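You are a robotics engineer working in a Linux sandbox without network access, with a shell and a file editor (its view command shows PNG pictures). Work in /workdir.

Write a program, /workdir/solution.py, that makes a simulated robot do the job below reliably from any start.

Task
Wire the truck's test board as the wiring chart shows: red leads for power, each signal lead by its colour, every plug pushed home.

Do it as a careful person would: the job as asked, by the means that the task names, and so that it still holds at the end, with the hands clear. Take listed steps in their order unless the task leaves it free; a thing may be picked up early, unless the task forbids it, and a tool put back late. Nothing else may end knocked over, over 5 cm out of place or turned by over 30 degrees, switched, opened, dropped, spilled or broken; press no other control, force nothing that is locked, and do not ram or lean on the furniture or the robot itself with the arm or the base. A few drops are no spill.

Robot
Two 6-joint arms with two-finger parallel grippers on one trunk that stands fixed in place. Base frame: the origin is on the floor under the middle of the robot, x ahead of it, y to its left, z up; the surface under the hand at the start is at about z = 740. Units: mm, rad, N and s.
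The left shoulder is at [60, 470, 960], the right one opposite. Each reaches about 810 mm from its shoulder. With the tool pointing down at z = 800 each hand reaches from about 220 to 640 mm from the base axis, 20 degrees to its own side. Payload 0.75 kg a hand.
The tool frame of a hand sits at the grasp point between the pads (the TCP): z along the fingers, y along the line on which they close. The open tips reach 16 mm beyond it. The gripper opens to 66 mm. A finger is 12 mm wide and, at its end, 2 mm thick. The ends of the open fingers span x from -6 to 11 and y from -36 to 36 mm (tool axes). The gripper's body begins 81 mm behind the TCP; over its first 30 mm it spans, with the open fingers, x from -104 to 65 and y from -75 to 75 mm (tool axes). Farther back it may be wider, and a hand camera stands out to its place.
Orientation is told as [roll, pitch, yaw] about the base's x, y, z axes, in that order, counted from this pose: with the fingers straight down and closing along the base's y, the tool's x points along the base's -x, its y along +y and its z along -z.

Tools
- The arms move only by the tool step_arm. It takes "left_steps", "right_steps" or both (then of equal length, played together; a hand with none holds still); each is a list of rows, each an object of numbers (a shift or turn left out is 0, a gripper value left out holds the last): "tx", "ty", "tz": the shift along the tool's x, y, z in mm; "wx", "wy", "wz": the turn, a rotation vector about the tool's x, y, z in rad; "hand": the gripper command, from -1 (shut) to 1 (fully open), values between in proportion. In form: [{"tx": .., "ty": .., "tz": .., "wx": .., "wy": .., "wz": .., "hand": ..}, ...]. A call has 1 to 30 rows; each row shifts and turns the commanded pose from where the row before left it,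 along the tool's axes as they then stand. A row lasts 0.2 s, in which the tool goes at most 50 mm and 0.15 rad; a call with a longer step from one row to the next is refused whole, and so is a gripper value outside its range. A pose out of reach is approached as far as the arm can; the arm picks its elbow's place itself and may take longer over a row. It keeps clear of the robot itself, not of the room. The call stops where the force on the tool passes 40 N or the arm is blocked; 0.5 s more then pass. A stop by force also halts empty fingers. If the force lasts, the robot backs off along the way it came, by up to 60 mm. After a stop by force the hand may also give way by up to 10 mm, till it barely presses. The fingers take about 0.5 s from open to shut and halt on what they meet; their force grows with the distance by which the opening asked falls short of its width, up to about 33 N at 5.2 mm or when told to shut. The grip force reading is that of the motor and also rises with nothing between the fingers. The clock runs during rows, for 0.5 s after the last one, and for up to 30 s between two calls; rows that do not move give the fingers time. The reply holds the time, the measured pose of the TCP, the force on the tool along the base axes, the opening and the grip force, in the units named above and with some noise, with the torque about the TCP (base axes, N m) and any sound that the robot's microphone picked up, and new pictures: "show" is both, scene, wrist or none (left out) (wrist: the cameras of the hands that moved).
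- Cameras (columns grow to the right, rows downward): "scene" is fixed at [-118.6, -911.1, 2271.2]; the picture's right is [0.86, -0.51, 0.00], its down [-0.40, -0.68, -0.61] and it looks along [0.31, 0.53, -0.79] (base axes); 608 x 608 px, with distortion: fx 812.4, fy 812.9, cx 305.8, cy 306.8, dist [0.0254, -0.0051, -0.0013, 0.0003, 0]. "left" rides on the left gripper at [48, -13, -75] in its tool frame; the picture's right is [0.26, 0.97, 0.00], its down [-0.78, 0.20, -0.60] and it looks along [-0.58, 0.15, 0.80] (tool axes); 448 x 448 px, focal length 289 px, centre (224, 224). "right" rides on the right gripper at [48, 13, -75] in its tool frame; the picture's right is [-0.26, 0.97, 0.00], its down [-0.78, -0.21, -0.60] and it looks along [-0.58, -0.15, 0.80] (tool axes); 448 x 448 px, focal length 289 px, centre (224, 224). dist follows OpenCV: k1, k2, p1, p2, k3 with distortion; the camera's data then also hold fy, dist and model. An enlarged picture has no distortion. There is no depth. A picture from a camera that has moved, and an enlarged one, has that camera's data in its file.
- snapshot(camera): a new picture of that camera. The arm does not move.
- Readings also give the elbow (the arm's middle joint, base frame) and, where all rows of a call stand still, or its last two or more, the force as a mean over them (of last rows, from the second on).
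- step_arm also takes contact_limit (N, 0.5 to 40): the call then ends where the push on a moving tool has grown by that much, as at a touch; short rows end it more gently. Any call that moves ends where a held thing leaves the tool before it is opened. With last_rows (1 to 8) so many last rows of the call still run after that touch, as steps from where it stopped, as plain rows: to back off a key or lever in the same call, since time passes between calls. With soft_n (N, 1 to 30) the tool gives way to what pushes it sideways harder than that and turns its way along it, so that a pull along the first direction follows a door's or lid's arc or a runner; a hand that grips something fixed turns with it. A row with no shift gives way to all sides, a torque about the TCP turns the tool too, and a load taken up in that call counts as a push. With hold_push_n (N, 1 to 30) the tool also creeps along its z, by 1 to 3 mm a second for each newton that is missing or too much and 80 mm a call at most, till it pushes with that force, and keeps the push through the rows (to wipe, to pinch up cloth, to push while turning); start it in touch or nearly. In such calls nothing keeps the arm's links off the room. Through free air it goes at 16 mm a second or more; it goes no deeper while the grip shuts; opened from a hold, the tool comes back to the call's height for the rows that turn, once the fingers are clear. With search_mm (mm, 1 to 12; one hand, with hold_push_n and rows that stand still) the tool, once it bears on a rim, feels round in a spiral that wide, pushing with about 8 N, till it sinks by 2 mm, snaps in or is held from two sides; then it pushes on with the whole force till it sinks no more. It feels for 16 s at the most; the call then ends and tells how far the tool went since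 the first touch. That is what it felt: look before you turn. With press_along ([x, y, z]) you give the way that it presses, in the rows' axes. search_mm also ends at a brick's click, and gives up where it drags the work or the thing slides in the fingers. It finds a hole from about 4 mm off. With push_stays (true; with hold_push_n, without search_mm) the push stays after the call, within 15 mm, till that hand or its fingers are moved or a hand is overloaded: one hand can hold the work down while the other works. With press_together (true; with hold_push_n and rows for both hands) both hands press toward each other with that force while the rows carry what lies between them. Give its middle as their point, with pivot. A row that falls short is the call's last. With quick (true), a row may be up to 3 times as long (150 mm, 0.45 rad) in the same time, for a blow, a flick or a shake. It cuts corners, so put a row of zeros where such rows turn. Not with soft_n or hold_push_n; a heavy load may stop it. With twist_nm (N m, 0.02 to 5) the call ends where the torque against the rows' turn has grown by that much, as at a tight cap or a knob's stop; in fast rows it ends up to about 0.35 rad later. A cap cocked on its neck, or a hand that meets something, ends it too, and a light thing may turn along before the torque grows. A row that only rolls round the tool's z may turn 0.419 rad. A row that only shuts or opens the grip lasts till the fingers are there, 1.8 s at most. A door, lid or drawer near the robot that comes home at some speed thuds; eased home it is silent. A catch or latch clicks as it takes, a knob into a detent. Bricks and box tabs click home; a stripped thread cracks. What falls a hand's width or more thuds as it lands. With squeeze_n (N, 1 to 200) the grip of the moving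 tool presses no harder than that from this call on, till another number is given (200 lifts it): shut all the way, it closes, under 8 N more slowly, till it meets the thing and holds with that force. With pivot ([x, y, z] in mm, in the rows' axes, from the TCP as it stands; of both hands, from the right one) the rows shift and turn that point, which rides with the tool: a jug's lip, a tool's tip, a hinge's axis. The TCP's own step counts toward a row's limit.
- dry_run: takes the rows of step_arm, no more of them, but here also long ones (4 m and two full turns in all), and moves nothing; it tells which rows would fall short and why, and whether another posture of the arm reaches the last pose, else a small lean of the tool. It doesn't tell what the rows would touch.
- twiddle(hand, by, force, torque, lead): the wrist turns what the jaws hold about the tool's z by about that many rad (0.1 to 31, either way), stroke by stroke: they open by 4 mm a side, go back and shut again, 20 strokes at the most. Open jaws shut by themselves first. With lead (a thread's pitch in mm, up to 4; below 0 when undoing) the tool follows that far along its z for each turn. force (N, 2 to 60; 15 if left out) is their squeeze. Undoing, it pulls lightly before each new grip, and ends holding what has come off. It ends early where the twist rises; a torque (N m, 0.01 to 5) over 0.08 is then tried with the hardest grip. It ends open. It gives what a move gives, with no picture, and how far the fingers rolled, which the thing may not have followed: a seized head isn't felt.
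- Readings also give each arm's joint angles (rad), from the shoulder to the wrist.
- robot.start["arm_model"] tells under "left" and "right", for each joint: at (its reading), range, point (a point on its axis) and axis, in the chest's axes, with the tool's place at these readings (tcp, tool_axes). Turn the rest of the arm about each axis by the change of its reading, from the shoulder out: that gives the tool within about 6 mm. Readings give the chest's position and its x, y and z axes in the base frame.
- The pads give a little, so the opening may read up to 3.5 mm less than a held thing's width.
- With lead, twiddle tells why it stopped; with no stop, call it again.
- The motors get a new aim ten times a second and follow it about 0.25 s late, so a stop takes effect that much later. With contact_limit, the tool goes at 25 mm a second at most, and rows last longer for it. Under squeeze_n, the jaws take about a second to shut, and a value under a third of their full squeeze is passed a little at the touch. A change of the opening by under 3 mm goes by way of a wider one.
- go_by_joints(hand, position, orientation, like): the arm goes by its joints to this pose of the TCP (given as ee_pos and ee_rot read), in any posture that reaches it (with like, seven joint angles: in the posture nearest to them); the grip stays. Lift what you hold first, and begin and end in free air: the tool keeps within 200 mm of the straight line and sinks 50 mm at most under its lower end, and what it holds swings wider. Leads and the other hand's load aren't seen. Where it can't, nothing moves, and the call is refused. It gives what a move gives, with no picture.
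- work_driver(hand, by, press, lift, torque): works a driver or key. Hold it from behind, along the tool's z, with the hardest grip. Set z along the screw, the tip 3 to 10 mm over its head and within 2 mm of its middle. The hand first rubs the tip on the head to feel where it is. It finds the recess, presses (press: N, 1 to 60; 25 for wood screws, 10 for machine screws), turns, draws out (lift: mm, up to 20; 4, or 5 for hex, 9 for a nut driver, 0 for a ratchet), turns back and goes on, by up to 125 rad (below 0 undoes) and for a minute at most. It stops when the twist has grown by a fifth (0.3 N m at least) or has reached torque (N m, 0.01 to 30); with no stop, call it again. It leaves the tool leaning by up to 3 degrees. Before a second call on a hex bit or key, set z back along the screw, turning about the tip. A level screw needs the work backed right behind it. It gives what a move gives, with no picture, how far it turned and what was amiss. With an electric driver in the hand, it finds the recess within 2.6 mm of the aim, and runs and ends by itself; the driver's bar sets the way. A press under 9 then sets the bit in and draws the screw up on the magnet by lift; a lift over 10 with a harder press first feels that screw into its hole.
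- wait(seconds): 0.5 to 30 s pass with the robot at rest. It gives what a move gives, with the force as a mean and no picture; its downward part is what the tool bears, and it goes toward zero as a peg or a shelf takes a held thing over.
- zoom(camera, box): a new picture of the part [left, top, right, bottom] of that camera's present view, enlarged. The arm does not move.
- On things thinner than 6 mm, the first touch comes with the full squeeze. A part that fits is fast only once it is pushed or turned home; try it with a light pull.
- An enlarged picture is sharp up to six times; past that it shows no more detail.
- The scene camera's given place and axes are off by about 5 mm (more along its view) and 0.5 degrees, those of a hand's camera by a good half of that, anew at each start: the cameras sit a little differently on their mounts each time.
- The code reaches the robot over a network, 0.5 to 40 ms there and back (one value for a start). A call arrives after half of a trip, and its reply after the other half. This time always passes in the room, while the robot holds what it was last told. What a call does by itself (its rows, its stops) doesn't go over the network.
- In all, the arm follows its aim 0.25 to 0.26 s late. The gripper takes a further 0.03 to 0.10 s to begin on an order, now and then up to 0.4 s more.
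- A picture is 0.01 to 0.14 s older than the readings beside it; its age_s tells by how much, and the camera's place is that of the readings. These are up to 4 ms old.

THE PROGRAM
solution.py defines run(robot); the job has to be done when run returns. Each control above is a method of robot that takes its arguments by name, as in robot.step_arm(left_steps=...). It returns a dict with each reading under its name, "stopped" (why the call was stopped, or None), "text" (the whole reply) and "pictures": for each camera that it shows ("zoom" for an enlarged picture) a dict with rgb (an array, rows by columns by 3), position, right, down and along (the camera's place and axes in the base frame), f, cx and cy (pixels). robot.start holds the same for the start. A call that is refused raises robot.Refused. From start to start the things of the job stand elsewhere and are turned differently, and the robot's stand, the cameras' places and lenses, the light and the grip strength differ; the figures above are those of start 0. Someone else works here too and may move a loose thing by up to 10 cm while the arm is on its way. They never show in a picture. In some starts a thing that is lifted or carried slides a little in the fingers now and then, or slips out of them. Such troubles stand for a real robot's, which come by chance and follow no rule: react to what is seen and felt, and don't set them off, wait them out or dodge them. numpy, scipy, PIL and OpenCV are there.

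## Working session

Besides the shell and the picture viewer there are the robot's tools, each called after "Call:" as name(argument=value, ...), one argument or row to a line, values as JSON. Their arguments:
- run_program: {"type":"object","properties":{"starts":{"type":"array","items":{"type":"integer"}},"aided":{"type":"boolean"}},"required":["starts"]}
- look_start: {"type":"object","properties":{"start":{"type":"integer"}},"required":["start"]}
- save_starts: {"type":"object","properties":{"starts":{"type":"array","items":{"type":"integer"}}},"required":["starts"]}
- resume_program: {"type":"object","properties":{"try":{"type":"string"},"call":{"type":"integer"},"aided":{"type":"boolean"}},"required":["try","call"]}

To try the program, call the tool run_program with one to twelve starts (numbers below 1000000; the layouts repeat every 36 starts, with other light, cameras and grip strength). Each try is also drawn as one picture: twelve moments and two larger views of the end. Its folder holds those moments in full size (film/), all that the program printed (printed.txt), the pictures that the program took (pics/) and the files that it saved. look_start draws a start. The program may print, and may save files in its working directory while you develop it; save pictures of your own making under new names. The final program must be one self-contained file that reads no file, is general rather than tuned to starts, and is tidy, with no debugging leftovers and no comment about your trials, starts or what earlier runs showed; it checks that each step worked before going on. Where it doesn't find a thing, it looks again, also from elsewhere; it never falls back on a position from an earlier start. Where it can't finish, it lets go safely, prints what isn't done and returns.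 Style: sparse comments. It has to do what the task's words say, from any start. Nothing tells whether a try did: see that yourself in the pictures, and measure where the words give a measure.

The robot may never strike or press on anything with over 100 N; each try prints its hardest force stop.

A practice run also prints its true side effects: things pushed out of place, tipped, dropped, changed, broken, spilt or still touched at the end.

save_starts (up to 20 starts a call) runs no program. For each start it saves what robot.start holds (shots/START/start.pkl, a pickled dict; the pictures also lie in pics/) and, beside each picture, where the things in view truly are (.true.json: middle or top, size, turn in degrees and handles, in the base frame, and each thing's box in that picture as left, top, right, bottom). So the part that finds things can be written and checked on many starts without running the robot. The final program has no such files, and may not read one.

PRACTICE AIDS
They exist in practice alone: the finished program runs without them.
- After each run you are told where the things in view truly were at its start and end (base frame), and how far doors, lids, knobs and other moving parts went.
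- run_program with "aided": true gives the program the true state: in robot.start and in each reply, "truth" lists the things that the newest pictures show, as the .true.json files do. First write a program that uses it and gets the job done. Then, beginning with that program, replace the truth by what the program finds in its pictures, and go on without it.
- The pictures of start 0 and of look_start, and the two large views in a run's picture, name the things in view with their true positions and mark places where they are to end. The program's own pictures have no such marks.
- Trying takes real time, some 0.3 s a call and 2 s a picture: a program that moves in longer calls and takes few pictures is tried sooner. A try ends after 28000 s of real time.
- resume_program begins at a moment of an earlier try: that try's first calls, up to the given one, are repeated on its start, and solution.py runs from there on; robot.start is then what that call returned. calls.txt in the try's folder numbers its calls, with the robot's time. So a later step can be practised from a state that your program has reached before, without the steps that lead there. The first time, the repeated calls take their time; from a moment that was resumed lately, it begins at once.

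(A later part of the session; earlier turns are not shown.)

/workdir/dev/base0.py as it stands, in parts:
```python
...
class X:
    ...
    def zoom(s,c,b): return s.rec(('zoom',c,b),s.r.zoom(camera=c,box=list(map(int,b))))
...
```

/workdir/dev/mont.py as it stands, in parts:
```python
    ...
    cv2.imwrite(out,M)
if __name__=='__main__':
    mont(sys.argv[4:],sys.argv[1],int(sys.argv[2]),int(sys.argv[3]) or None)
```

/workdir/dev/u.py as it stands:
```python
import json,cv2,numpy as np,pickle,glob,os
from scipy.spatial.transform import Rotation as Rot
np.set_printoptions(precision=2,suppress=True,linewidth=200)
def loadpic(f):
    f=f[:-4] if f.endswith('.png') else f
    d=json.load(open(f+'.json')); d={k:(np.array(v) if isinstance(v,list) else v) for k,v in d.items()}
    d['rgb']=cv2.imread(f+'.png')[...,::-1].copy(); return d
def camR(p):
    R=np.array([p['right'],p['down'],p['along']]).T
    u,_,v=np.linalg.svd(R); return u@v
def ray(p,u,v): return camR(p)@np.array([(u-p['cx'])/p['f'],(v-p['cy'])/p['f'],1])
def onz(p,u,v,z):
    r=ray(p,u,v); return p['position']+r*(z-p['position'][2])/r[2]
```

```bash
cd /workdir; cat >> dev/u.py <<'E'
def proj(p,P):
    q=(P-p['position'])@camR(p); return q[...,:2]/q[...,2:]*p['f']+[p['cx'],p['cy']]
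def rectify(p,O,U,V,nu,nv,s):
    g=np.stack(np.meshgrid(np.arange(nu*s)/s,np.arange(nv*s)/s),-1)
    uv=proj(p,np.array(O)+g[...,:1]*np.array(U)+g[...,1:]*np.array(V)).astype(np.float32)
    return cv2.remap(p['rgb'],uv[...,0],uv[...,1],cv2.INTER_CUBIC)
def grid(im,s,step=10):
    im=im.copy()
    for k in range(0,im.shape[1],s*step): im[:6,k]=255; im[-6:,k]=255
    for k in range(0,im.shape[0],s*step): im[k,:6]=255; im[k,-6:]=255
    return im
def save(n,im): cv2.imwrite(f'/workdir/out/{n}.png',np.ascontiguousarray(im[...,::-1]))
E
python3 - <<'E'
import sys; sys.path.insert(0,'dev')
from u import *
fs=sorted(glob.glob('runs/005_start0/pics/*zoom.png'))
a=rectify(loadpic(fs[1]),[560,440,820],[0,-1,0],[0,0,-1],150,90,6)
b=rectify(loadpic(fs[13]),[560,440,820],[0,-1,0],[0,0,-1],150,90,6)
c=rectify(loadpic(fs[1]),[620,440,795],[0,-1,0],[-1,0,0],150,90,6)
d=rectify(loadpic(fs[27]),[560,-270,820],[0,-1,0],[0,0,-1],150,90,6)
save('m',np.vstack([np.hstack([grid(a,6),grid(b,6)]),np.hstack([grid(c,6),grid(d,6)])]))
E
```

```text
(no output)
```

View /workdir/out/m.png

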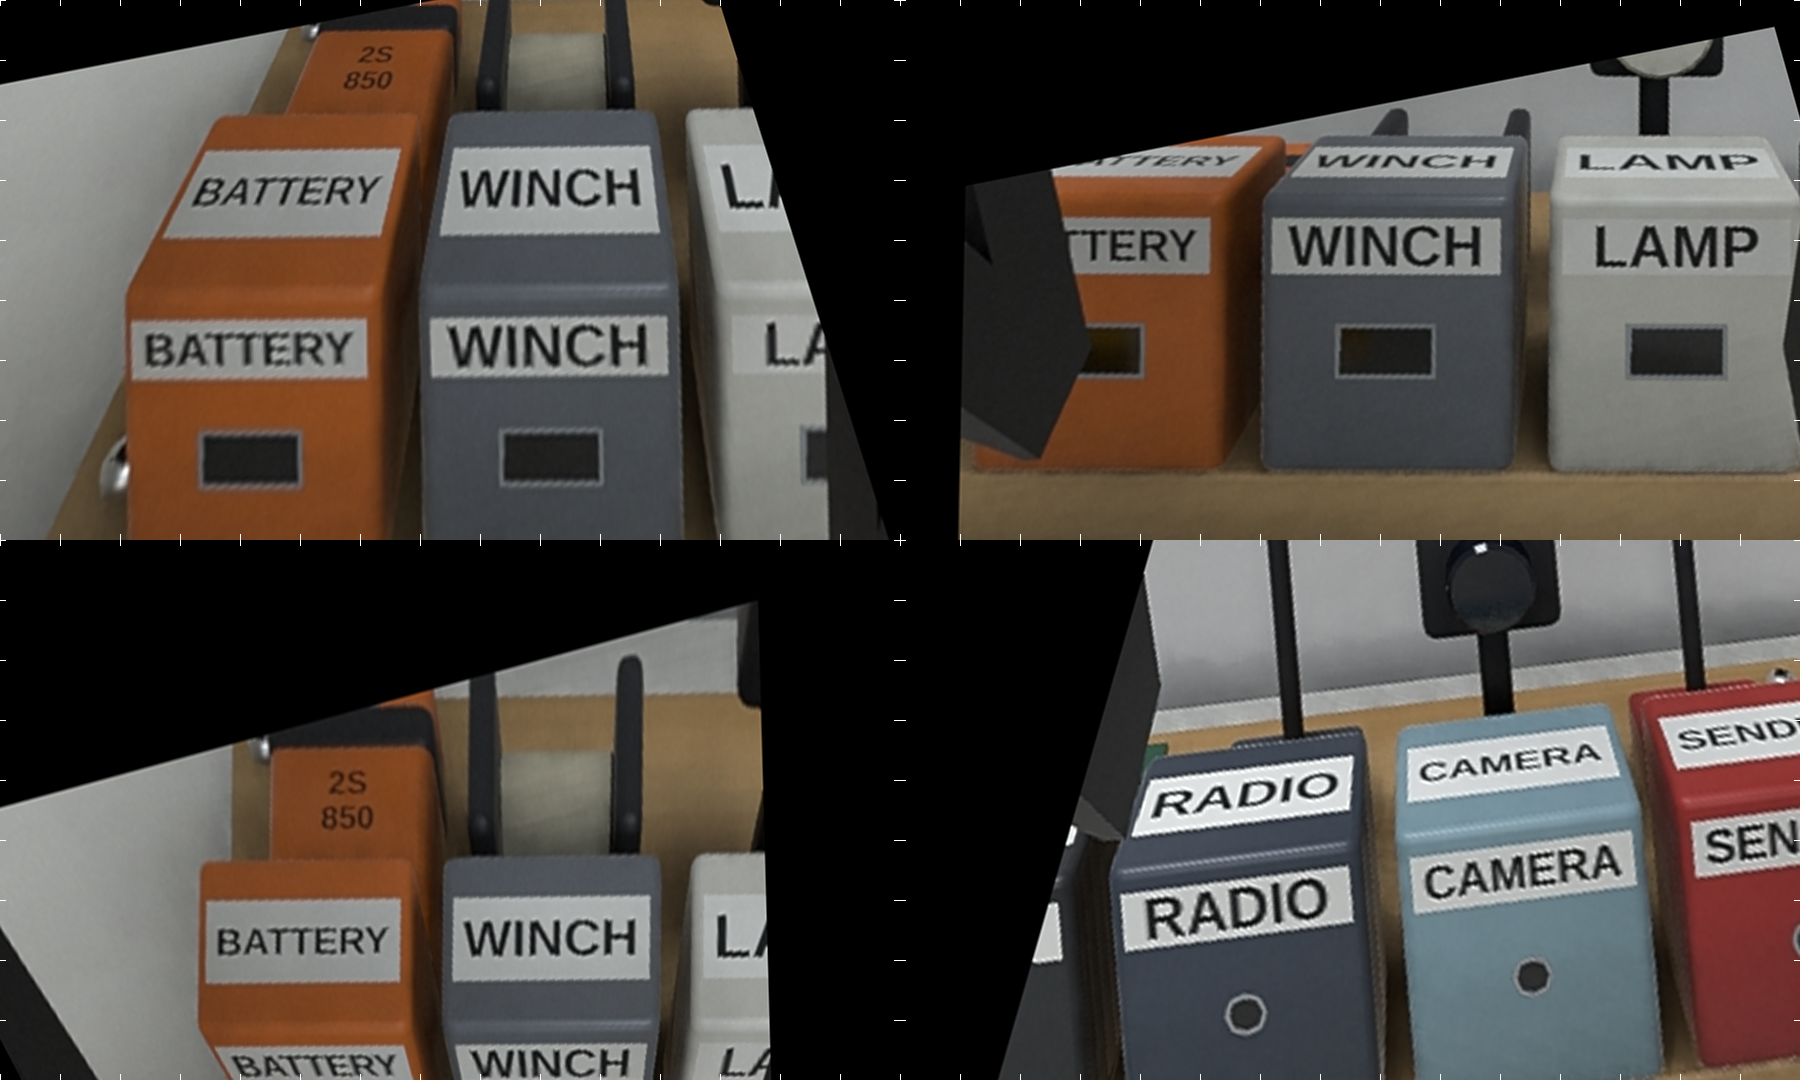

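```bash
cd /workdir; cat > dev/ba.py <<'E'
import sys; sys.path.insert(0,'dev')
from u import *
from scipy.optimize import least_squares
PITCH=42.0
H=[(0,0,(190,85,30)),(1,1,(88,92,102)),(2,2,(175,175,168)),(3,6,(28,88,55)),(7,7,(115,117,125)),(8,10,(35,70,150)),(11,11,(100,42,130)),(12,16,(42,43,46)),(17,17,(52,58,75)),(18,18,(112,142,152)),(19,19,(150,38,40))]
ys=lambda k:(9.5-k)*PITCH
D0=dict(lw=16.6,l0=11.4,l1=19.6,sw=6.6,sh=3.3,sr=2.2,top=22,t0=7,t1=22,tm=16.6,px=-3,pz=-17.5,tz=-29.5)
def edges(D):
    E=[]  # p, along, toward bright, halflen, kind
    def seg(a,b,n,kind,step=8):
        a,b=np.array(a,float),np.array(b,float); L=np.linalg.norm(b-a); m=max(1,int(round((L0 if (L0:=kind[1]) else L)/step)))
        for i in range(m): E.append((a+(b-a)*(i+.5)/m,(b-a)/L,np.array(n,float),L/m*.4,kind[0]))
    for k in range(20):
        y=ys(k); w=D['lw']
        if k!=2:
            seg([0,y-w,D['l0']],[0,y+w,D['l0']],[0,0,1],(0,32)); seg([0,y-w,D['l1']],[0,y+w,D['l1']],[0,0,-1],(0,32))
            for s in(-1,1): seg([0,y+s*w,D['l0']],[0,y+s*w,D['l1']],[0,-s,0],(0,8))
        if k<10:
            for s in(-1,1):
                seg([0,y-D['sw'],s*D['sh']],[0,y+D['sw'],s*D['sh']],[0,0,s],(1,16)); seg([0,y+s*D['sw'],-D['sh']],[0,y+s*D['sw'],D['sh']],[0,s,0],(1,8))
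        else:
            for a in np.arange(8)*np.pi/4:
                n=np.array([0,np.cos(a),np.sin(a)]); E.append((np.array([0,y,0])+n*D['sr'],np.cross([1,0,0],n),n,.5,1))
    for a,b,c in H:
        if a==2: continue
        y0,y1=ys(b)-D['tm'],ys(a)+D['tm']; L=(b-a)*42+32
        seg([D['t0'],y0,D['top']],[D['t0'],y1,D['top']],[1,0,0],(0,L)); seg([D['t1'],y0,D['top']],[D['t1'],y1,D['top']],[-1,0,0],(0,L))
        seg([D['t0'],y0,D['top']],[D['t1'],y0,D['top']],[0,1,0],(0,16)); seg([D['t0'],y1,D['top']],[D['t1'],y1,D['top']],[0,-1,0],(0,16))
    return [np.array(x) for x in zip(*E)]
def paint(D):
    P=[];C=[]
    for a,b,c in H:
        for y in np.arange(ys(b)-17,ys(a)+17.1,3.4):
            k=round(9.5-y/PITCH); dy=abs(y-ys(k))
            for z in np.arange(-15,21,3.4):
                col=c
                if D['l0']<z<D['l1'] and dy<D['lw']: col=(150,150,150)
                if k<10 and dy<D['sw'] and abs(z)<D['sh']: col=(40,40,40)
                P.append([0,y,z]); C.append(col)
            for x in np.arange(2,28,3.4):
                P.append([x,y,D['top']]); C.append((185,185,185) if D['t0']<x<D['t1'] else np.array(c)*1.15)
    for y in np.arange(-425,426,5):
        for z in(-20,-24,-28): P.append([D['px'],y,z]); C.append((115,92,58))
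        for x in(-10,-16): P.append([x,y,D['tz']]); C.append((140,140,136))
    return np.array(P,float),np.array(C,float)
def pr(p,R,t,P):
    q=(P-t)@R; return q[...,:2]/np.maximum(q[...,2:],1)*p['f']+[p['cx'],p['cy']]
def samp(im,uv):
    s=uv.shape[:-1]; uv=uv.reshape(-1,s[-1],2).astype(np.float32)
    return cv2.remap(im,uv[...,0],uv[...,1],cv2.INTER_LINEAR,borderMode=cv2.BORDER_CONSTANT,borderValue=(np.nan,)*3).reshape(s+im.shape[2:])
def freemask(p,fm):
    z=288.6/p['f']; M=np.array([[z,0,224-p['cx']*z],[0,z,224-p['cy']*z]])
    return cv2.warpAffine(fm,M,(448,448),flags=cv2.INTER_NEAREST|cv2.WARP_INVERSE_MAP)
def upd(R,t,x,c=None):
    dR=Rot.from_rotvec(x[:3]).as_matrix(); c=t if c is None else c
    return dR@R,c+dR@(t-c)+x[3:]
PP,PC=paint(D0)
def coarse(p,R,t,fm):
    free=freemask(p,fm); im=p['rgb'].astype(np.float32)
    c=t+R[:,2]*np.linalg.norm(t[[0,2]]); c=np.array([0,c[1],0])
    sc=p['f']/np.linalg.norm(t-c)
    def score(im,R,t):
        uv=pr(p,R,t,PP); ok=(uv>0).all(1)&(uv<447).all(1)
        if ok.sum()<100: return -1
        s=samp(im,uv[ok][None])[0]; g=np.isfinite(s[:,0]); s=s[g]; m=PC[ok][g]
        if len(s)<100: return -1
        s=s-s.mean(0); m=m-m.mean(0); return (s*m).sum()/np.sqrt((s*s).sum()*(m*m).sum())*len(s)/(len(s)+150)
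    def bl(sig):
        b=cv2.GaussianBlur(im,(0,0),sig*sc); b[free==0]=np.nan; return b
    b=bl(2.5); best=max(((score(b,*upd(R,t,np.array([0,0,a,0,dy,dz]),c)),a,dy,dz) for a in(-.1,0,.1) for dy in np.arange(-36,37,6.) for dz in np.arange(-36,37,6.)))
    R,t=upd(R,t,np.array([0,0,best[1],0,best[2],best[3]]),c)
    for sig in(2,1):
        b=bl(sig); s0=score(b,R,t)
        for st in(2,1,.5):
            for it in range(10):
                imp=False
                for i in range(6):
                    for sg in(-1,1):
                        x=np.zeros(6); x[i]=sg*st*(0.02 if i<3 else 1); R2,t2=upd(R,t,x,c); s=score(b,R2,t2)
                        if s>s0: s0,R,t,imp=s,R2,t2,True
                if not imp: break
    return R,t,s0
def measure(p,R,t,E,rng,fm):
    P,A,N,HL,K=E; g=p['rgb'].astype(np.float32).mean(2); g[freemask(p,fm)==0]=np.nan
    uv=pr(p,R,t,P); idx=np.where((uv>3).all(1)&(uv<444).all(1))[0]
    if not len(idx): return idx,None,None
    st=0.1; off=np.arange(-rng-.6,rng+.61,st); al=np.linspace(-1,1,7)
    Q=P[idx,None,None]+A[idx,None,None]*(HL[idx,None]*al)[...,None,None]+N[idx,None,None]*off[:,None]
    prof=samp(g,pr(p,R,t,Q)).mean(1)
    from scipy.ndimage import gaussian_filter1d
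    d=gaussian_filter1d(prof,2.0,axis=1,order=1,mode='nearest')[:,5:-5]/st; off=off[5:-5]
    ok=np.isfinite(d).all(1); d=np.nan_to_num(d); j=d.argmax(1); ok&=(j>0)&(j<d.shape[1]-1); j=np.clip(j,1,d.shape[1]-2); r=np.arange(len(j))
    a,b,c=d[r,j-1],d[r,j],d[r,j+1]; o=off[j]+st*.5*(a-c)/np.minimum(a-2*b+c,-1e-6); ok&=b>20
    m=pr(p,R,t,P[idx]+N[idx]*o[:,None]); tg=pr(p,R,t,P[idx]+A[idx])-uv[idx]; n=tg[:,::-1]*[1,-1]; n/=np.linalg.norm(n,axis=1)[:,None]
    return idx[ok],m[ok],n[ok]
def refine(p,R,t,E,fm,rngs=(2,1.5,1,.6)):
    for rng in rngs:
        idx,m,n=measure(p,R,t,E,rng,fm)
        if len(idx)<15: return R,t,None
        s=least_squares(lambda x:((pr(p,*upd(R,t,x),E[0][idx])-m)*n).sum(1),np.zeros(6),loss='cauchy',f_scale=rng*p['f']/400*.6,x_scale=[.01]*3+[1]*3)
        R,t=upd(R,t,s.x)
    return R,t,(idx,m,n,s.fun)
def fingermask(h):
    ims=np.array([cv2.imread(f'shots/{s}/pics/000_{h}.png').max(2) for s in range(36)])
    m=(np.percentile(ims,85,axis=0)<85).astype(np.uint8); m=cv2.dilate(cv2.morphologyEx(m,cv2.MORPH_OPEN,np.ones((3,3))),np.ones((9,9)))
    return 1-m
FM={h:fingermask(h) for h in('left','right')}
if __name__=='__main__':
    L=[x for x in pickle.load(open('runs/005_start0/log.pkl','rb'))]
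    B=np.array([560,6,770.]); V=[]; E=edges(D0)
    for f in sorted(glob.glob('runs/005_start0/pics/*.png'))[3:]:
        p=loadpic(f)
        if 'zoom' not in f: h='left' if 'left' in f else 'right'
        R,t=camR(p),p['position']-B
        if 'zoom' in f and ok: R1,t1,s=R2,t2,1
        else: R1,t1,s=coarse(p,R,t,FM[h])
        R2,t2,o=refine(p,R1,t1,E,FM[h]); ok=o is not None and s>.6 and len(o[0])>40
        print(f[-13:],'%.2f'%s,ok,o and (len(o[0]),np.median(abs(o[3])).round(2)),t,t2-t,np.degrees(Rot.from_matrix(R2@R.T).as_rotvec()))
        if ok: V.append([p,h,R2,t2,f])
    pickle.dump(V,open('out/V.pkl','wb'))
E
time python3 dev/ba.py | grep -v zoom
```

```text
/001_left.png 0.40 False (24, np.float64(0.1)) [-129.2  401.5  143.7] [25.41 15.5  -1.86] [ 0.28  1.16 -0.5 ]
/003_left.png 0.42 False (22, np.float64(0.05)) [-127.   340.5  144.3] [16.43 -9.66 34.1 ] [2.64 6.63 1.69]
/005_left.png 0.47 False (29, np.float64(0.04)) [-127.1  280.2  144.7] [15.23 -0.58 35.49] [1.59 6.57 0.9 ]
/008_left.png 0.53 False (27, np.float64(0.04)) [-128.3  221.   142.9] [ 24.1  -68.44  -2.03] [13.65  0.73 14.15]
/010_left.png 0.44 False (48, np.float64(0.02)) [-126.   160.8  144. ] [15.53 10.61 34.75] [1.33 6.38 0.99]
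/012_left.png 0.53 False (43, np.float64(0.03)) [-128.   102.7  147.1] [14.58  8.71 36.01] [0.93 6.24 0.89]
/014_left.png 0.48 False (40, np.float64(0.03)) [-128.3   41.6  145.8] [10.74  4.58  4.43] [ 1.64 -0.78  2.07]
/017_left.png 0.47 False (53, np.float64(0.06)) [-128.1   22.1  146.8] [ 11.75   8.98 -10.78] [ 1.03 -4.02  1.83]
/019_left.png 0.53 False (42, np.float64(0.12)) [-161.3   21.9   71.7] [20.61 -8.31  0.18] [1.47 0.36 4.88]
/021_left.png 0.51 False (61, np.float64(0.07)) [-161.5   82.4   73.1] [21.25  8.72  2.04] [-0.49  1.12  0.13]
/023_left.png 0.50 False (35, np.float64(0.04)) [-161.   141.7   74.4] [ 23.65 -21.67  -0.49] [-0.06  0.81  1.01]
/026_left.png 0.56 False (61, np.float64(0.08)) [-162.9  200.4   75.5] [22.45  9.31  1.37] [-0.43  1.33 -0.23]
/028_left.png 0.52 False (30, np.float64(0.1)) [-161.9  258.1   76.7] [22.77  4.94  1.05] [-0.25  1.46 -0.09]
/030_left.png 0.60 False (22, np.float64(0.12)) [-163.   317.8   79.6] [25.71 -0.56 -0.65] [2.7  1.41 5.55]
/032_left.png 0.51 False (37, np.float64(0.08)) [-162.6  377.8   76.9] [23.72  8.98  0.92] [-0.01  1.68  0.12]
/035_left.png 0.41 False None [-161.6  437.5   75.5] [20.89 51.   60.79] [-2.97 13.62 -5.43]
039_right.png 0.40 False (15, np.float64(0.16)) [-170.8  -10.   203.7] [-11.72  12.88 -23.76] [ 4.29 -1.53 -0.03]
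042_right.png 0.69 True (69, np.float64(0.11)) [-172.9  -74.5  186.6] [24.94 31.02 -1.45] [ 0.23  2.34 -6.66]
044_right.png 0.57 False (63, np.float64(0.08)) [-171.1 -130.4  194.3] [19.11 -9.95 35.44] [ 0.77  4.06 -6.58]
046_right.png 0.57 False (60, np.float64(0.03)) [-168.3 -190.4  196.6] [24.11  7.47 56.97] [ 4.05  7.43 -3.74]
048_right.png 0.59 False (55, np.float64(0.05)) [-168.7 -251.5  197.2] [20.04 49.76 37.72] [ 0.82  3.86 -6.26]
051_right.png 0.58 False (48, np.float64(0.03)) [-170.7 -310.   199.8] [18.37 37.39 31.29] [ 1.56  2.41 -5.43]
053_right.png 0.60 True (42, np.float64(0.09)) [-169.1 -371.2  198.7] [26.44 47.6  55.83] [-1.86  6.45 -7.55]
055_right.png 0.49 False (20, np.float64(0.06)) [-170.2 -432.3  196.8] [ 0.63 48.72 42.37] [-4.34  0.49 -9.68]
057_right.png 0.29 False None [-170.6 -491.   197.1] [-0.37 11.78  4.43] [0.06 1.14 5.73]
060_right.png 0.50 False (15, np.float64(0.09)) [-202.4 -489.7  136.5] [ 5.26  4.09 71.56] [-4.35  6.35 -4.94]
062_right.png 0.68 True (77, np.float64(0.11)) [-202.4 -431.8  136.5] [28.49 15.14  5.34] [ 3.98 -0.84 -3.52]
064_right.png 0.61 True (48, np.float64(0.12)) [-204.4 -371.4  139.9] [ 10.29 108.99   3.68] [ -6.43  -3.23 -19.19]
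066_right.png 0.69 True (54, np.float64(0.07)) [-203.  -311.3  141.2] [18.64 36.92 32.5 ] [ 4.34  5.77 -4.36]
069_right.png 0.76 True (58, np.float64(0.09)) [-203.4 -251.7  140.2] [18.06 47.07 26.84] [ 2.38  5.19 -7.65]
071_right.png 0.71 True (144, np.float64(0.17)) [-202.7 -191.6  141.4] [23.49 21.48  7.4 ] [ 5.51  2.75 -2.61]
073_right.png 0.77 True (138, np.float64(0.14)) [-202.8 -133.4  139.7] [23.53 22.58  7.64] [ 5.36  3.01 -2.73]
075_right.png 0.81 True (83, np.float64(0.23)) [-202.7  -73.5  140.1] [29.15 52.43 11.22] [ 0.96  4.28 -8.66]
078_right.png 0.77 True (140, np.float64(0.12)) [-202.7  -12.1  140.9] [23.88 22.    7.75] [ 5.3   2.98 -2.33]
real	0m22.751s
user	0m22.608s
sys	0m0.255s
```

```bash
cd /workdir; cat >> dev/ba.py <<'E'
def draw(p,R,t,E,z=2):
    im=cv2.resize(p['rgb'],None,fx=z,fy=z,interpolation=cv2.INTER_CUBIC)
    a=pr(p,R,t,E[0]-E[1]*E[3][:,None]);b=pr(p,R,t,E[0]+E[1]*E[3][:,None])
    for u,v in zip(a,b):
        if abs(u).max()<2000: cv2.line(im,tuple((((u+.5)*z-.5)*16).astype(int)),tuple((((v+.5)*z-.5)*16).astype(int)),(255,0,255),1,cv2.LINE_AA,4)
    return im
E
python3 - <<'E'
import sys; sys.path.insert(0,'dev')
from ba import *
B=np.array([560,6,770.]); E=edges(D0); o=[]
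for f in('005_left','028_left'):
    p=loadpic('runs/005_start0/pics/'+f); R1,t1,s=coarse(p,camR(p),p['position']-B,FM['left'])
    p['rgb'][FM['left']==0]//=2;p['rgb'][FM['left']==0,2]+=60
    o.append(draw(p,R1,t1,E))
save('m',np.hstack(o))
E
```

```text
(no output)
```

View /workdir/out/m.png

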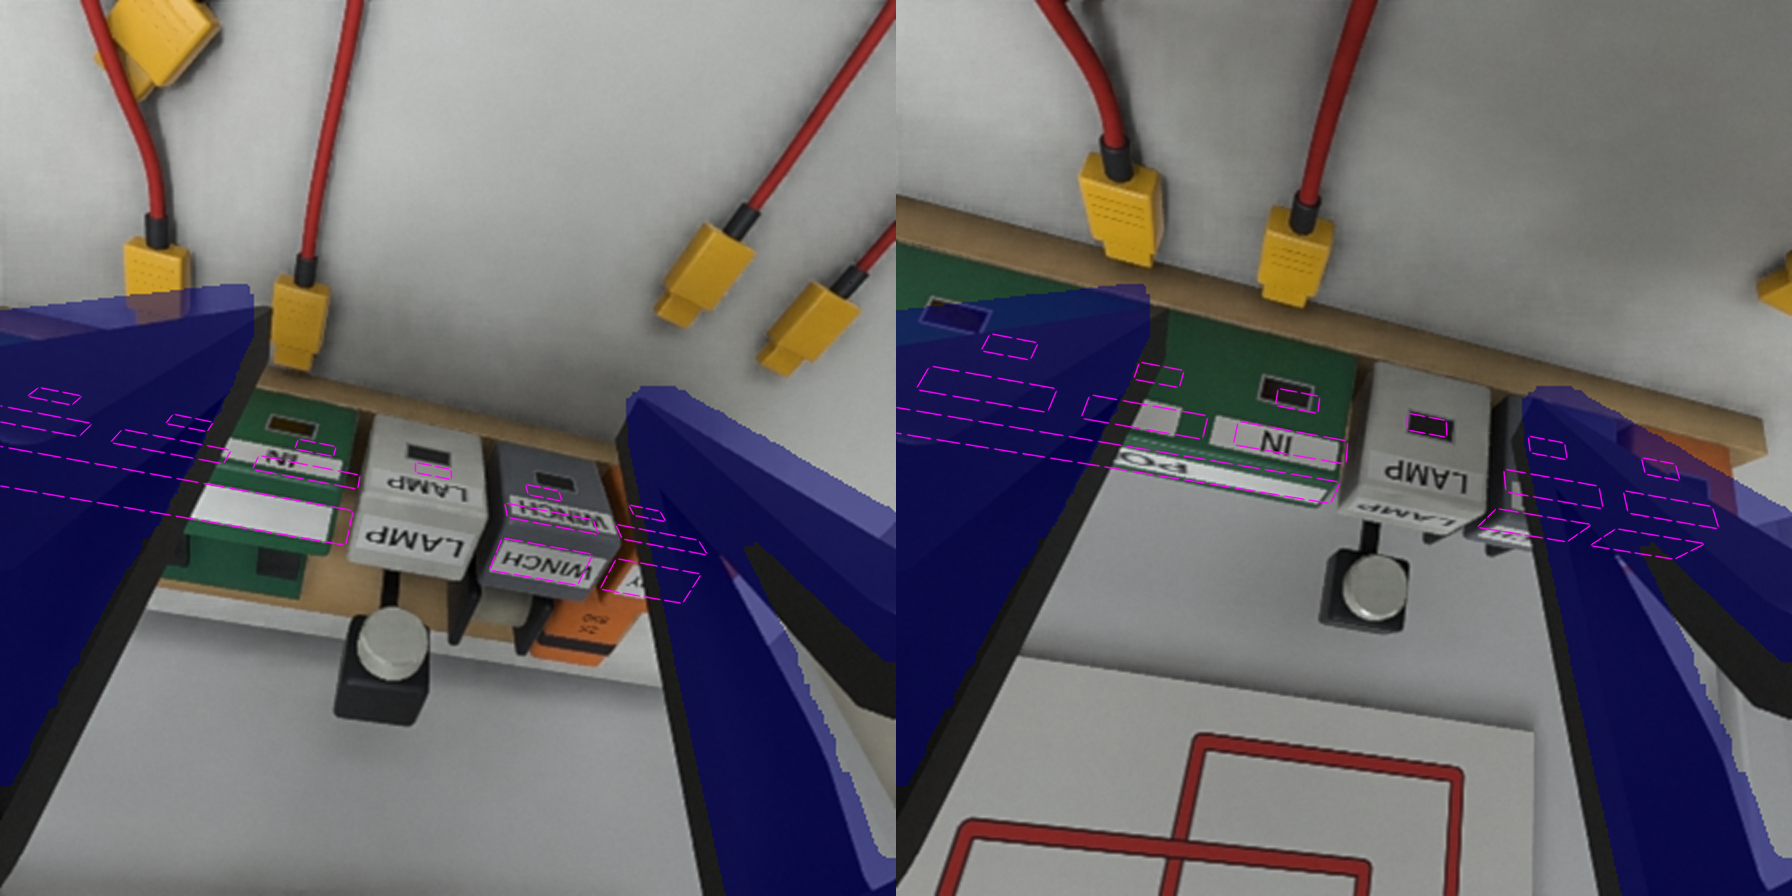

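```bash
cd /workdir; python3 - <<'E'
s=open('dev/ba.py').read()
s=s.replace("""    ims=np.array([cv2.imread(f'shots/{s}/pics/000_{h}.png').max(2) for s in range(36)])
    m=(np.percentile(ims,85,axis=0)<85)""","""    ims=np.array([cv2.imread(f).max(2) for f in glob.glob(f'runs/005_start0/pics/*_{h}.png')])
    m=(np.percentile(ims,85,axis=0)<90)""")
s=s.replace("*len(s)/(len(s)+150)","*len(s)/(len(s)+10)")
s=s.replace("""best=max(((score(b,*upd(R,t,np.array([0,0,a,0,dy,dz]),c)),a,dy,dz) for a in(-.1,0,.1) for dy in np.arange(-36,37,6.) for dz in np.arange(-36,37,6.)))
    R,t=upd(R,t,np.array([0,0,best[1],0,best[2],best[3]]),c)""","""best=max(((score(b,*upd(R,t,np.array([a,0,0,dx,dy,dz]),c)),a,dy,dz,dx) for a in(-.07,0,.07) for dy in np.arange(-24,25,6.) for dz in np.arange(-24,25,4.) for dx in (-10,0,10)))
    R,t=upd(R,t,np.array([best[1],0,0,best[4],best[2],best[3]]),c)""").replace("B=np.array([560,6,770.]); V","B=np.array([542,-3,770.]); V")
open('dev/ba.py','w').write(s)
E
time python3 dev/ba.py | grep -v zoom
```

```text
/001_left.png 0.81 False (21, np.float64(0.08)) [-111.2  410.5  143.7] [ 7.57  7.   -1.98] [ 0.18  1.17 -0.64]
/003_left.png 0.82 True (48, np.float64(0.15)) [-109.   349.5  144.3] [ 6.01 -1.35 -2.3 ] [2.22 0.71 1.35]
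/005_left.png 0.81 True (50, np.float64(0.16)) [-109.1  289.2  144.7] [ 5.56 -2.45 -2.9 ] [2.27 0.44 1.53]
/008_left.png 0.85 True (49, np.float64(0.17)) [-110.3  230.   142.9] [ 6.33 -0.4  -2.14] [1.64 0.7  1.15]
/010_left.png 0.85 True (56, np.float64(0.13)) [-108.   169.8  144. ] [ 6.29 -0.23 -1.99] [1.41 0.7  1.16]
/012_left.png 0.86 True (65, np.float64(0.12)) [-110.   111.7  147.1] [ 5.35  1.97 -2.04] [0.73 0.44 0.85]
/014_left.png 0.84 True (60, np.float64(0.14)) [-110.3   50.6  145.8] [ 4.68 -2.79 -3.  ] [1.92 0.06 2.17]
/017_left.png 0.86 True (58, np.float64(0.11)) [-110.1   31.1  146.8] [ 4.82 -0.08 -3.62] [1.3  0.08 1.95]
/019_left.png 0.84 True (55, np.float64(0.08)) [-143.3   30.9   71.7] [2.74 0.24 1.63] [-0.53  0.91  0.23]
/021_left.png 0.82 True (55, np.float64(0.06)) [-143.5   91.4   73.1] [ 3.25 -0.26  1.97] [-0.53  1.09  0.14]
/023_left.png 0.80 True (55, np.float64(0.09)) [-143.   150.7   74.4] [3.87 0.5  1.38] [-0.54  1.21 -0.16]
/026_left.png 0.78 True (52, np.float64(0.06)) [-144.9  209.4   75.5] [ 4.64 -1.38  1.34] [-0.21  1.35  0.36]
/028_left.png 0.79 False (38, np.float64(0.08)) [-143.9  267.1   76.7] [ 4.84 -0.8   0.61] [-0.13  1.34  0.12]
/030_left.png 0.84 True (41, np.float64(0.06)) [-145.   326.8   79.6] [ 5.5  -0.6   0.67] [-0.01  1.45  0.17]
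/032_left.png 0.80 False (32, np.float64(0.07)) [-144.6  386.8   76.9] [5.73 0.   1.08] [-0.04  1.73  0.11]
/035_left.png 0.80 False None [-143.6  446.5   75.5] [-13.05   7.    -2.69] [-0.   -2.29  0.  ]
039_right.png 0.84 True (90, np.float64(0.23)) [-152.8   -1.   203.7] [12.05 19.24 17.76] [ 5.85 -1.17 -3.74]
042_right.png 0.89 True (106, np.float64(0.13)) [-154.9  -65.5  186.6] [ 6.1  10.34 -4.01] [ 2.21  1.84 -4.52]
044_right.png 0.90 True (99, np.float64(0.13)) [-153.1 -121.4  194.3] [ 9.62 13.06  1.55] [ 3.24  0.53 -4.5 ]
046_right.png 0.88 True (61, np.float64(0.03)) [-150.3 -181.4  196.6] [ -2.71  10.31 -30.63] [ 3.28 -7.52 -4.43]
048_right.png 0.89 True (92, np.float64(0.13)) [-150.7 -242.5  197.2] [10.05 13.89  0.04] [ 2.46 -0.23 -4.95]
051_right.png 0.82 True (96, np.float64(0.19)) [-152.7 -301.   199.8] [ 8.57 11.25 -1.29] [ 2.44 -1.05 -4.62]
053_right.png 0.86 True (67, np.float64(0.17)) [-151.1 -362.2  198.7] [10.   12.81 -0.93] [ 1.54 -0.99 -5.04]
055_right.png 0.83 False (29, np.float64(0.14)) [-152.2 -423.3  196.8] [10.56  9.7  -1.76] [ 1.44 -1.23 -4.67]
057_right.png 0.54 False None [-152.6 -482.   197.1] [-18.81  23.7  -17.61] [-4.01 -2.29 -0.08]
060_right.png 0.83 False (28, np.float64(0.11)) [-184.4 -480.7  136.5] [ 40.1  -46.87 -11.98] [10.41  1.03  6.54]
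062_right.png 0.84 True (75, np.float64(0.11)) [-184.4 -422.8  136.5] [10.53  5.98  5.13] [ 4.   -0.88 -3.49]
064_right.png 0.88 True (116, np.float64(0.12)) [-186.4 -362.4  139.9] [ 7.86 12.98  6.76] [ 4.81  0.67 -3.43]
066_right.png 0.88 True (130, np.float64(0.15)) [-185.  -302.3  141.2] [ 6.04 13.72  6.66] [ 5.2   1.55 -3.14]
069_right.png 0.91 True (131, np.float64(0.17)) [-185.4 -242.7  140.2] [ 5.47 13.04  6.83] [ 5.44  2.26 -2.83]
071_right.png 0.89 True (131, np.float64(0.17)) [-184.7 -182.6  141.4] [ 5.46 12.51  7.3 ] [ 5.51  2.72 -2.61]
073_right.png 0.92 True (130, np.float64(0.14)) [-184.8 -124.4  139.7] [ 5.53 12.72  6.97] [ 5.49  2.88 -2.55]
075_right.png 0.92 True (129, np.float64(0.13)) [-184.7  -64.5  140.1] [ 5.23 12.43  7.51] [ 5.49  2.98 -2.36]
078_right.png 0.88 True (126, np.float64(0.12)) [-184.7   -3.1  140.9] [ 5.98 13.09  7.88] [ 5.3   3.03 -2.35]
real	0m26.645s
user	0m26.646s
sys	0m0.292s
```

```bash
cd /workdir; cat > dev/ba2.py <<'E'
import sys; sys.path.insert(0,'dev')
from ba import *
from scipy.sparse import lil_matrix
V=pickle.load(open('out/V.pkl','rb')); D=dict(D0); keys=['lw','l0','l1','sw','sh','sr','top','t0','t1','tm']
for rnd,rng in enumerate((1.5,1.2,.8,.6)):
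    E=edges(D); M=[]
    for v in V:
        v[2],v[3],o=refine(v[0],v[2],v[3],E,FM[v[1]],(rng,)); 
        if o and len(o[0])>35: M.append((v,)+measure(v[0],v[2],v[3],E,rng,FM[v[1]]))
    def res(x):
        E=edges({**D,**dict(zip(keys,x))})
        return np.concatenate([((pr(v[0],*upd(v[2],v[3],x[10+6*i:16+6*i]),E[0][idx])-m)*n).sum(1) for i,(v,idx,m,n) in enumerate(M)])
    x0=np.r_[[D[k] for k in keys],np.zeros(6*len(M))]; S=lil_matrix((len(res(x0)),len(x0))); r=0
    for i,m in enumerate(M): S[r:r+len(m[1]),:10]=1; S[r:r+len(m[1]),10+6*i:16+6*i]=1; r+=len(m[1])
    s=least_squares(res,x0,jac_sparsity=S,loss='cauchy',f_scale=.3,x_scale='jac',max_nfev=30)
    D.update(zip(keys,s.x[:10]))
    for i,m in enumerate(M): m[0][2],m[0][3]=upd(m[0][2],m[0][3],s.x[10+6*i:16+6*i])
    print(len(M),np.median(abs(s.fun)),{k:round(float(D[k]),2) for k in keys})
pickle.dump((V,D),open('out/V2.pkl','wb'))
B=np.array([542,-3,770.])
for v in V:
    if 'zoom' in v[4]: print(v[1],v[0]['position'],v[0]['position']-v[3],np.degrees(Rot.from_matrix(v[2]@camR(v[0]).T).as_rotvec()))
E
time python3 dev/ba2.py
```

```text
52 0.1887060657463993 {'lw': 16.6, 'l0': 11.4, 'l1': 19.6, 'sw': 6.6, 'sh': 3.3, 'sr': 2.2, 'top': 22.0, 't0': 8.5, 't1': 22.0, 'tm': 16.6}
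52 0.119416847084976 {'lw': 16.58, 'l0': 11.37, 'l1': 19.69, 'sw': 6.54, 'sh': 3.28, 'sr': 2.14, 'top': 22.02, 't0': 8.6, 't1': 22.3, 'tm': 16.59}
52 0.10314738702613814 {'lw': 16.57, 'l0': 11.38, 'l1': 19.69, 'sw': 6.55, 'sh': 3.27, 'sr': 2.15, 'top': 22.03, 't0': 8.65, 't1': 22.45, 'tm': 16.58}
52 0.09000073946827855 {'lw': 16.57, 'l0': 11.37, 'l1': 19.68, 'sw': 6.56, 'sh': 3.28, 'sr': 2.15, 'top': 22.03, 't0': 8.66, 't1': 22.53, 'tm': 16.58}
left [433.1 346.5 914.3] [537.56  -5.11 771.09] [1.2  0.58 0.54]
left [432.9 286.2 914.7] [538.01  -4.27 771.53] [1.24 0.34 0.69]
left [431.7 227.  912.9] [537.72  -4.38 771.4 ] [1.06 0.33 0.67]
left [434.  166.8 914. ] [538.13  -4.34 771.28] [0.94 0.22 0.75]
left [432.  108.7 917.1] [538.83  -4.66 771.25] [0.75 0.05 0.83]
left [431.7  47.6 915.9] [539.31  -3.41 771.45] [ 0.96 -0.08  1.36]
left [431.9  28.1 916.9] [539.35  -3.63 771.99] [ 0.87 -0.13  1.59]
left [398.7  27.9 841.7] [540.24  -5.07 768.56] [-0.83  0.71 -0.48]
left [398.5  88.4 843.2] [539.05  -2.51 769.2 ] [-0.54  0.7   0.17]
left [399.  147.7 844.4] [538.55  -2.33 769.77] [-0.39  0.77  0.17]
left [397.1 206.4 845.5] [538.47  -4.49 769.18] [-0.69  1.03 -0.67]
right [389.3  -3.8 975.6] [531.31 -20.29 755.39] [ 5.68 -1.03 -3.52]
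right [387.1 -68.6 956.5] [538.63 -11.74 774.26] [ 2.7   0.99 -4.12]
right [ 388.9 -124.4  964.3] [535.44 -14.4  769.49] [ 3.52 -0.18 -4.23]
right [ 391.7 -184.4  966.6] [535.16 -13.81 770.02] [ 3.37 -0.47 -4.3 ]
right [ 391.2 -245.6  967.2] [535.09 -14.62 771.16] [ 2.93 -0.98 -4.57]
right [ 389.3 -304.   969.8] [534.99 -13.39 771.89] [ 2.65 -1.41 -4.57]
right [ 390.9 -365.2  968.7] [534.94 -13.   772.71] [ 2.12 -1.77 -4.67]
right [ 355.6 -365.4  909.9] [536.14 -14.65 765.73] [ 5.03 -0.08 -3.18]
right [ 357.  -305.2  911.2] [537.69 -16.29 765.64] [ 5.27  0.87 -3.08]
right [ 356.6 -245.7  910.2] [538.46 -16.04 765.5 ] [ 5.46  1.54 -2.81]
right [ 357.3 -185.6  911.4] [538.66 -16.07 765.38] [ 5.43  1.89 -2.71]
right [ 357.2 -127.4  909.7] [538.59 -15.67 765.03] [ 5.49  2.2  -2.53]
right [357.3 -67.5 910.1] [538.58 -16.01 764.61] [ 5.4   2.3  -2.46]
right [357.3  -6.1 910.9] [538.24 -15.69 764.85] [ 5.35  2.19 -2.24]
real	0m14.525s
user	0m14.629s
sys	0m0.232s
```

```bash
cd /workdir; cat > dev/ba2.py <<'E'
import sys; sys.path.insert(0,'dev')
from ba import *
V,D=pickle.load(open('out/V2.pkl','rb')); keys=['lw','l0','l1','sw','sh','sr','top','t0','t1','tm']
for rnd,rng in enumerate((1.5,1.5,1.2,1.2,.8,.8,.6,.6)):
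    E=edges(D); A=np.zeros((10,10)); b=np.zeros(10); allr=[]
    Es=[edges({**D,k:D[k]+.01})[0] for k in keys]
    for v in V:
        v[2],v[3],o=refine(v[0],v[2],v[3],E,FM[v[1]],(rng,))
        if not(o and len(o[0])>35): continue
        idx,m,n,r=o; f=lambda R,t,P:((pr(v[0],R,t,P[idx])-m)*n).sum(1)
        Jd=np.array([(f(v[2],v[3],P)-r)/.01 for P in Es]).T; Jp=np.array([(f(*upd(v[2],v[3],e*1e-5),E[0])-r)/1e-5 for e in np.eye(6)]).T
        w=1/np.sqrt(1+(r/.3)**2); Jd*=w[:,None]; Jp*=w[:,None]
        Jd-=Jp@np.linalg.lstsq(Jp,Jd,rcond=None)[0]; A+=Jd.T@Jd; b-=Jd.T@(r*w); allr+=list(r)
    for k,x in zip(keys,np.linalg.solve(A,b)): D[k]+=x
    print(np.median(np.abs(allr)),{k:round(float(D[k]),2) for k in keys})
pickle.dump((V,D),open('out/V2.pkl','wb'))
for v in V:
    if 'zoom' in v[4]: print(v[1],v[0]['position'],v[0]['position']-v[3],np.degrees(Rot.from_matrix(v[2]@camR(v[0]).T).as_rotvec()))
def asp(v): return {**v[0],'position':v[3],'right':v[2][:,0],'down':v[2][:,1],'along':v[2][:,2]}
Z=[v for v in V if 'zoom' in v[4]]
rows=[]
for v in (Z[0],Z[8],Z[19]):
    y=v[3][1]+(90 if v[1]=='left' else 40)
    y=round(y/10)*10; print(y,v[3])
    rows.append(np.hstack([grid(rectify(asp(v),[0,y,30],[0,-1,0],[0,0,-1],130,70,7),7),grid(rectify(asp(v),[50,y,D['top']],[0,-1,0],[-1,0,0],130,70,7),7)]))
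save('m',np.vstack(rows))
E
time python3 dev/ba2.py
```

```text
0.10285551967629153 {'lw': 16.58, 'l0': 11.13, 'l1': 19.29, 'sw': 6.56, 'sh': 3.22, 'sr': 2.13, 'top': 22.23, 't0': 8.2, 't1': 22.43, 'tm': 16.58}
0.0735819567740734 {'lw': 16.58, 'l0': 11.1, 'l1': 19.24, 'sw': 6.56, 'sh': 3.21, 'sr': 2.12, 'top': 22.25, 't0': 8.13, 't1': 22.42, 'tm': 16.58}
0.07224198906299303 {'lw': 16.58, 'l0': 11.09, 'l1': 19.22, 'sw': 6.56, 'sh': 3.21, 'sr': 2.12, 'top': 22.25, 't0': 8.12, 't1': 22.42, 'tm': 16.58}
0.07179208151498113 {'lw': 16.58, 'l0': 11.09, 'l1': 19.22, 'sw': 6.56, 'sh': 3.21, 'sr': 2.12, 'top': 22.25, 't0': 8.12, 't1': 22.42, 'tm': 16.58}
0.07045313027656389 {'lw': 16.58, 'l0': 11.09, 'l1': 19.22, 'sw': 6.56, 'sh': 3.21, 'sr': 2.12, 'top': 22.25, 't0': 8.12, 't1': 22.43, 'tm': 16.58}
0.07082275670994119 {'lw': 16.58, 'l0': 11.09, 'l1': 19.22, 'sw': 6.56, 'sh': 3.21, 'sr': 2.12, 'top': 22.25, 't0': 8.12, 't1': 22.43, 'tm': 16.58}
0.06936690272025345 {'lw': 16.58, 'l0': 11.09, 'l1': 19.22, 'sw': 6.56, 'sh': 3.21, 'sr': 2.12, 'top': 22.25, 't0': 8.12, 't1': 22.42, 'tm': 16.58}
0.06920727613873012 {'lw': 16.58, 'l0': 11.09, 'l1': 19.22, 'sw': 6.56, 'sh': 3.21, 'sr': 2.12, 'top': 22.25, 't0': 8.11, 't1': 22.42, 'tm': 16.58}
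left [433.1 346.5 914.3] [541.05  -5.31 773.61] [ 1.14 -0.82  0.5 ]
left [432.9 286.2 914.7] [541.37  -4.85 773.88] [ 1.09 -0.99  0.57]
left [431.7 227.  912.9] [541.3   -4.63 773.98] [ 0.98 -1.11  0.62]
left [434.  166.8 914. ] [541.91  -4.39 773.89] [ 0.92 -1.28  0.74]
left [432.  108.7 917.1] [542.52  -4.34 774.  ] [ 0.81 -1.42  0.91]
left [431.7  47.6 915.9] [542.97  -3.84 774.18] [ 0.83 -1.54  1.26]
left [431.9  28.1 916.9] [542.97  -3.95 774.53] [ 0.77 -1.54  1.52]
left [398.7  27.9 841.7] [541.12  -2.51 774.13] [-0.46 -1.23  0.43]
left [398.5  88.4 843.2] [540.72  -2.29 774.12] [-0.46 -1.11  0.22]
left [399.  147.7 844.4] [540.25  -2.35 774.47] [-0.38 -0.99  0.16]
left [397.1 206.4 845.5] [539.86  -2.52 774.42] [-0.36 -0.85 -0.01]
right [389.3  -3.8 975.6] [536.24 -20.15 758.69] [ 5.75 -2.34 -3.44]
right [387.1 -68.6 956.5] [543.19 -11.81 778.15] [ 2.74 -0.47 -4.1 ]
right [ 388.9 -124.4  964.3] [540.34 -14.55 773.26] [ 3.55 -1.65 -4.21]
right [ 391.7 -184.4  966.6] [540.43 -14.03 773.75] [ 3.4  -2.   -4.28]
right [ 391.2 -245.6  967.2] [539.92 -14.18 774.72] [ 3.07 -2.4  -4.46]
right [ 389.3 -304.   969.8] [539.69 -13.13 775.39] [ 2.76 -2.78 -4.5 ]
right [ 390.9 -365.2  968.7] [539.62 -12.64 776.12] [ 2.24 -3.14 -4.58]
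right [ 355.6 -365.4  909.9] [540.08 -14.79 771.49] [ 5.06 -1.81 -3.14]
right [ 357.  -305.2  911.2] [541.8  -15.81 771.28] [ 5.39 -0.84 -2.91]
right [ 356.6 -245.7  910.2] [542.41 -16.14 770.92] [ 5.49 -0.1  -2.75]
right [ 357.3 -185.6  911.4] [542.75 -16.22 770.81] [ 5.45  0.22 -2.66]
right [ 357.2 -127.4  909.7] [542.61 -15.89 770.51] [ 5.49  0.53 -2.5 ]
right [357.3 -67.5 910.1] [542.49 -15.81 770.05] [ 5.46  0.66 -2.34]
right [357.3  -6.1 910.9] [542.2  -15.45 770.19] [ 5.42  0.56 -2.12]
440 [-107.95  351.81  140.69]
180 [-142.22   90.69   69.08]
-250 [-184.8  -289.39  139.92]
real	0m5.625s
user	0m5.647s
sys	0m0.338s
```

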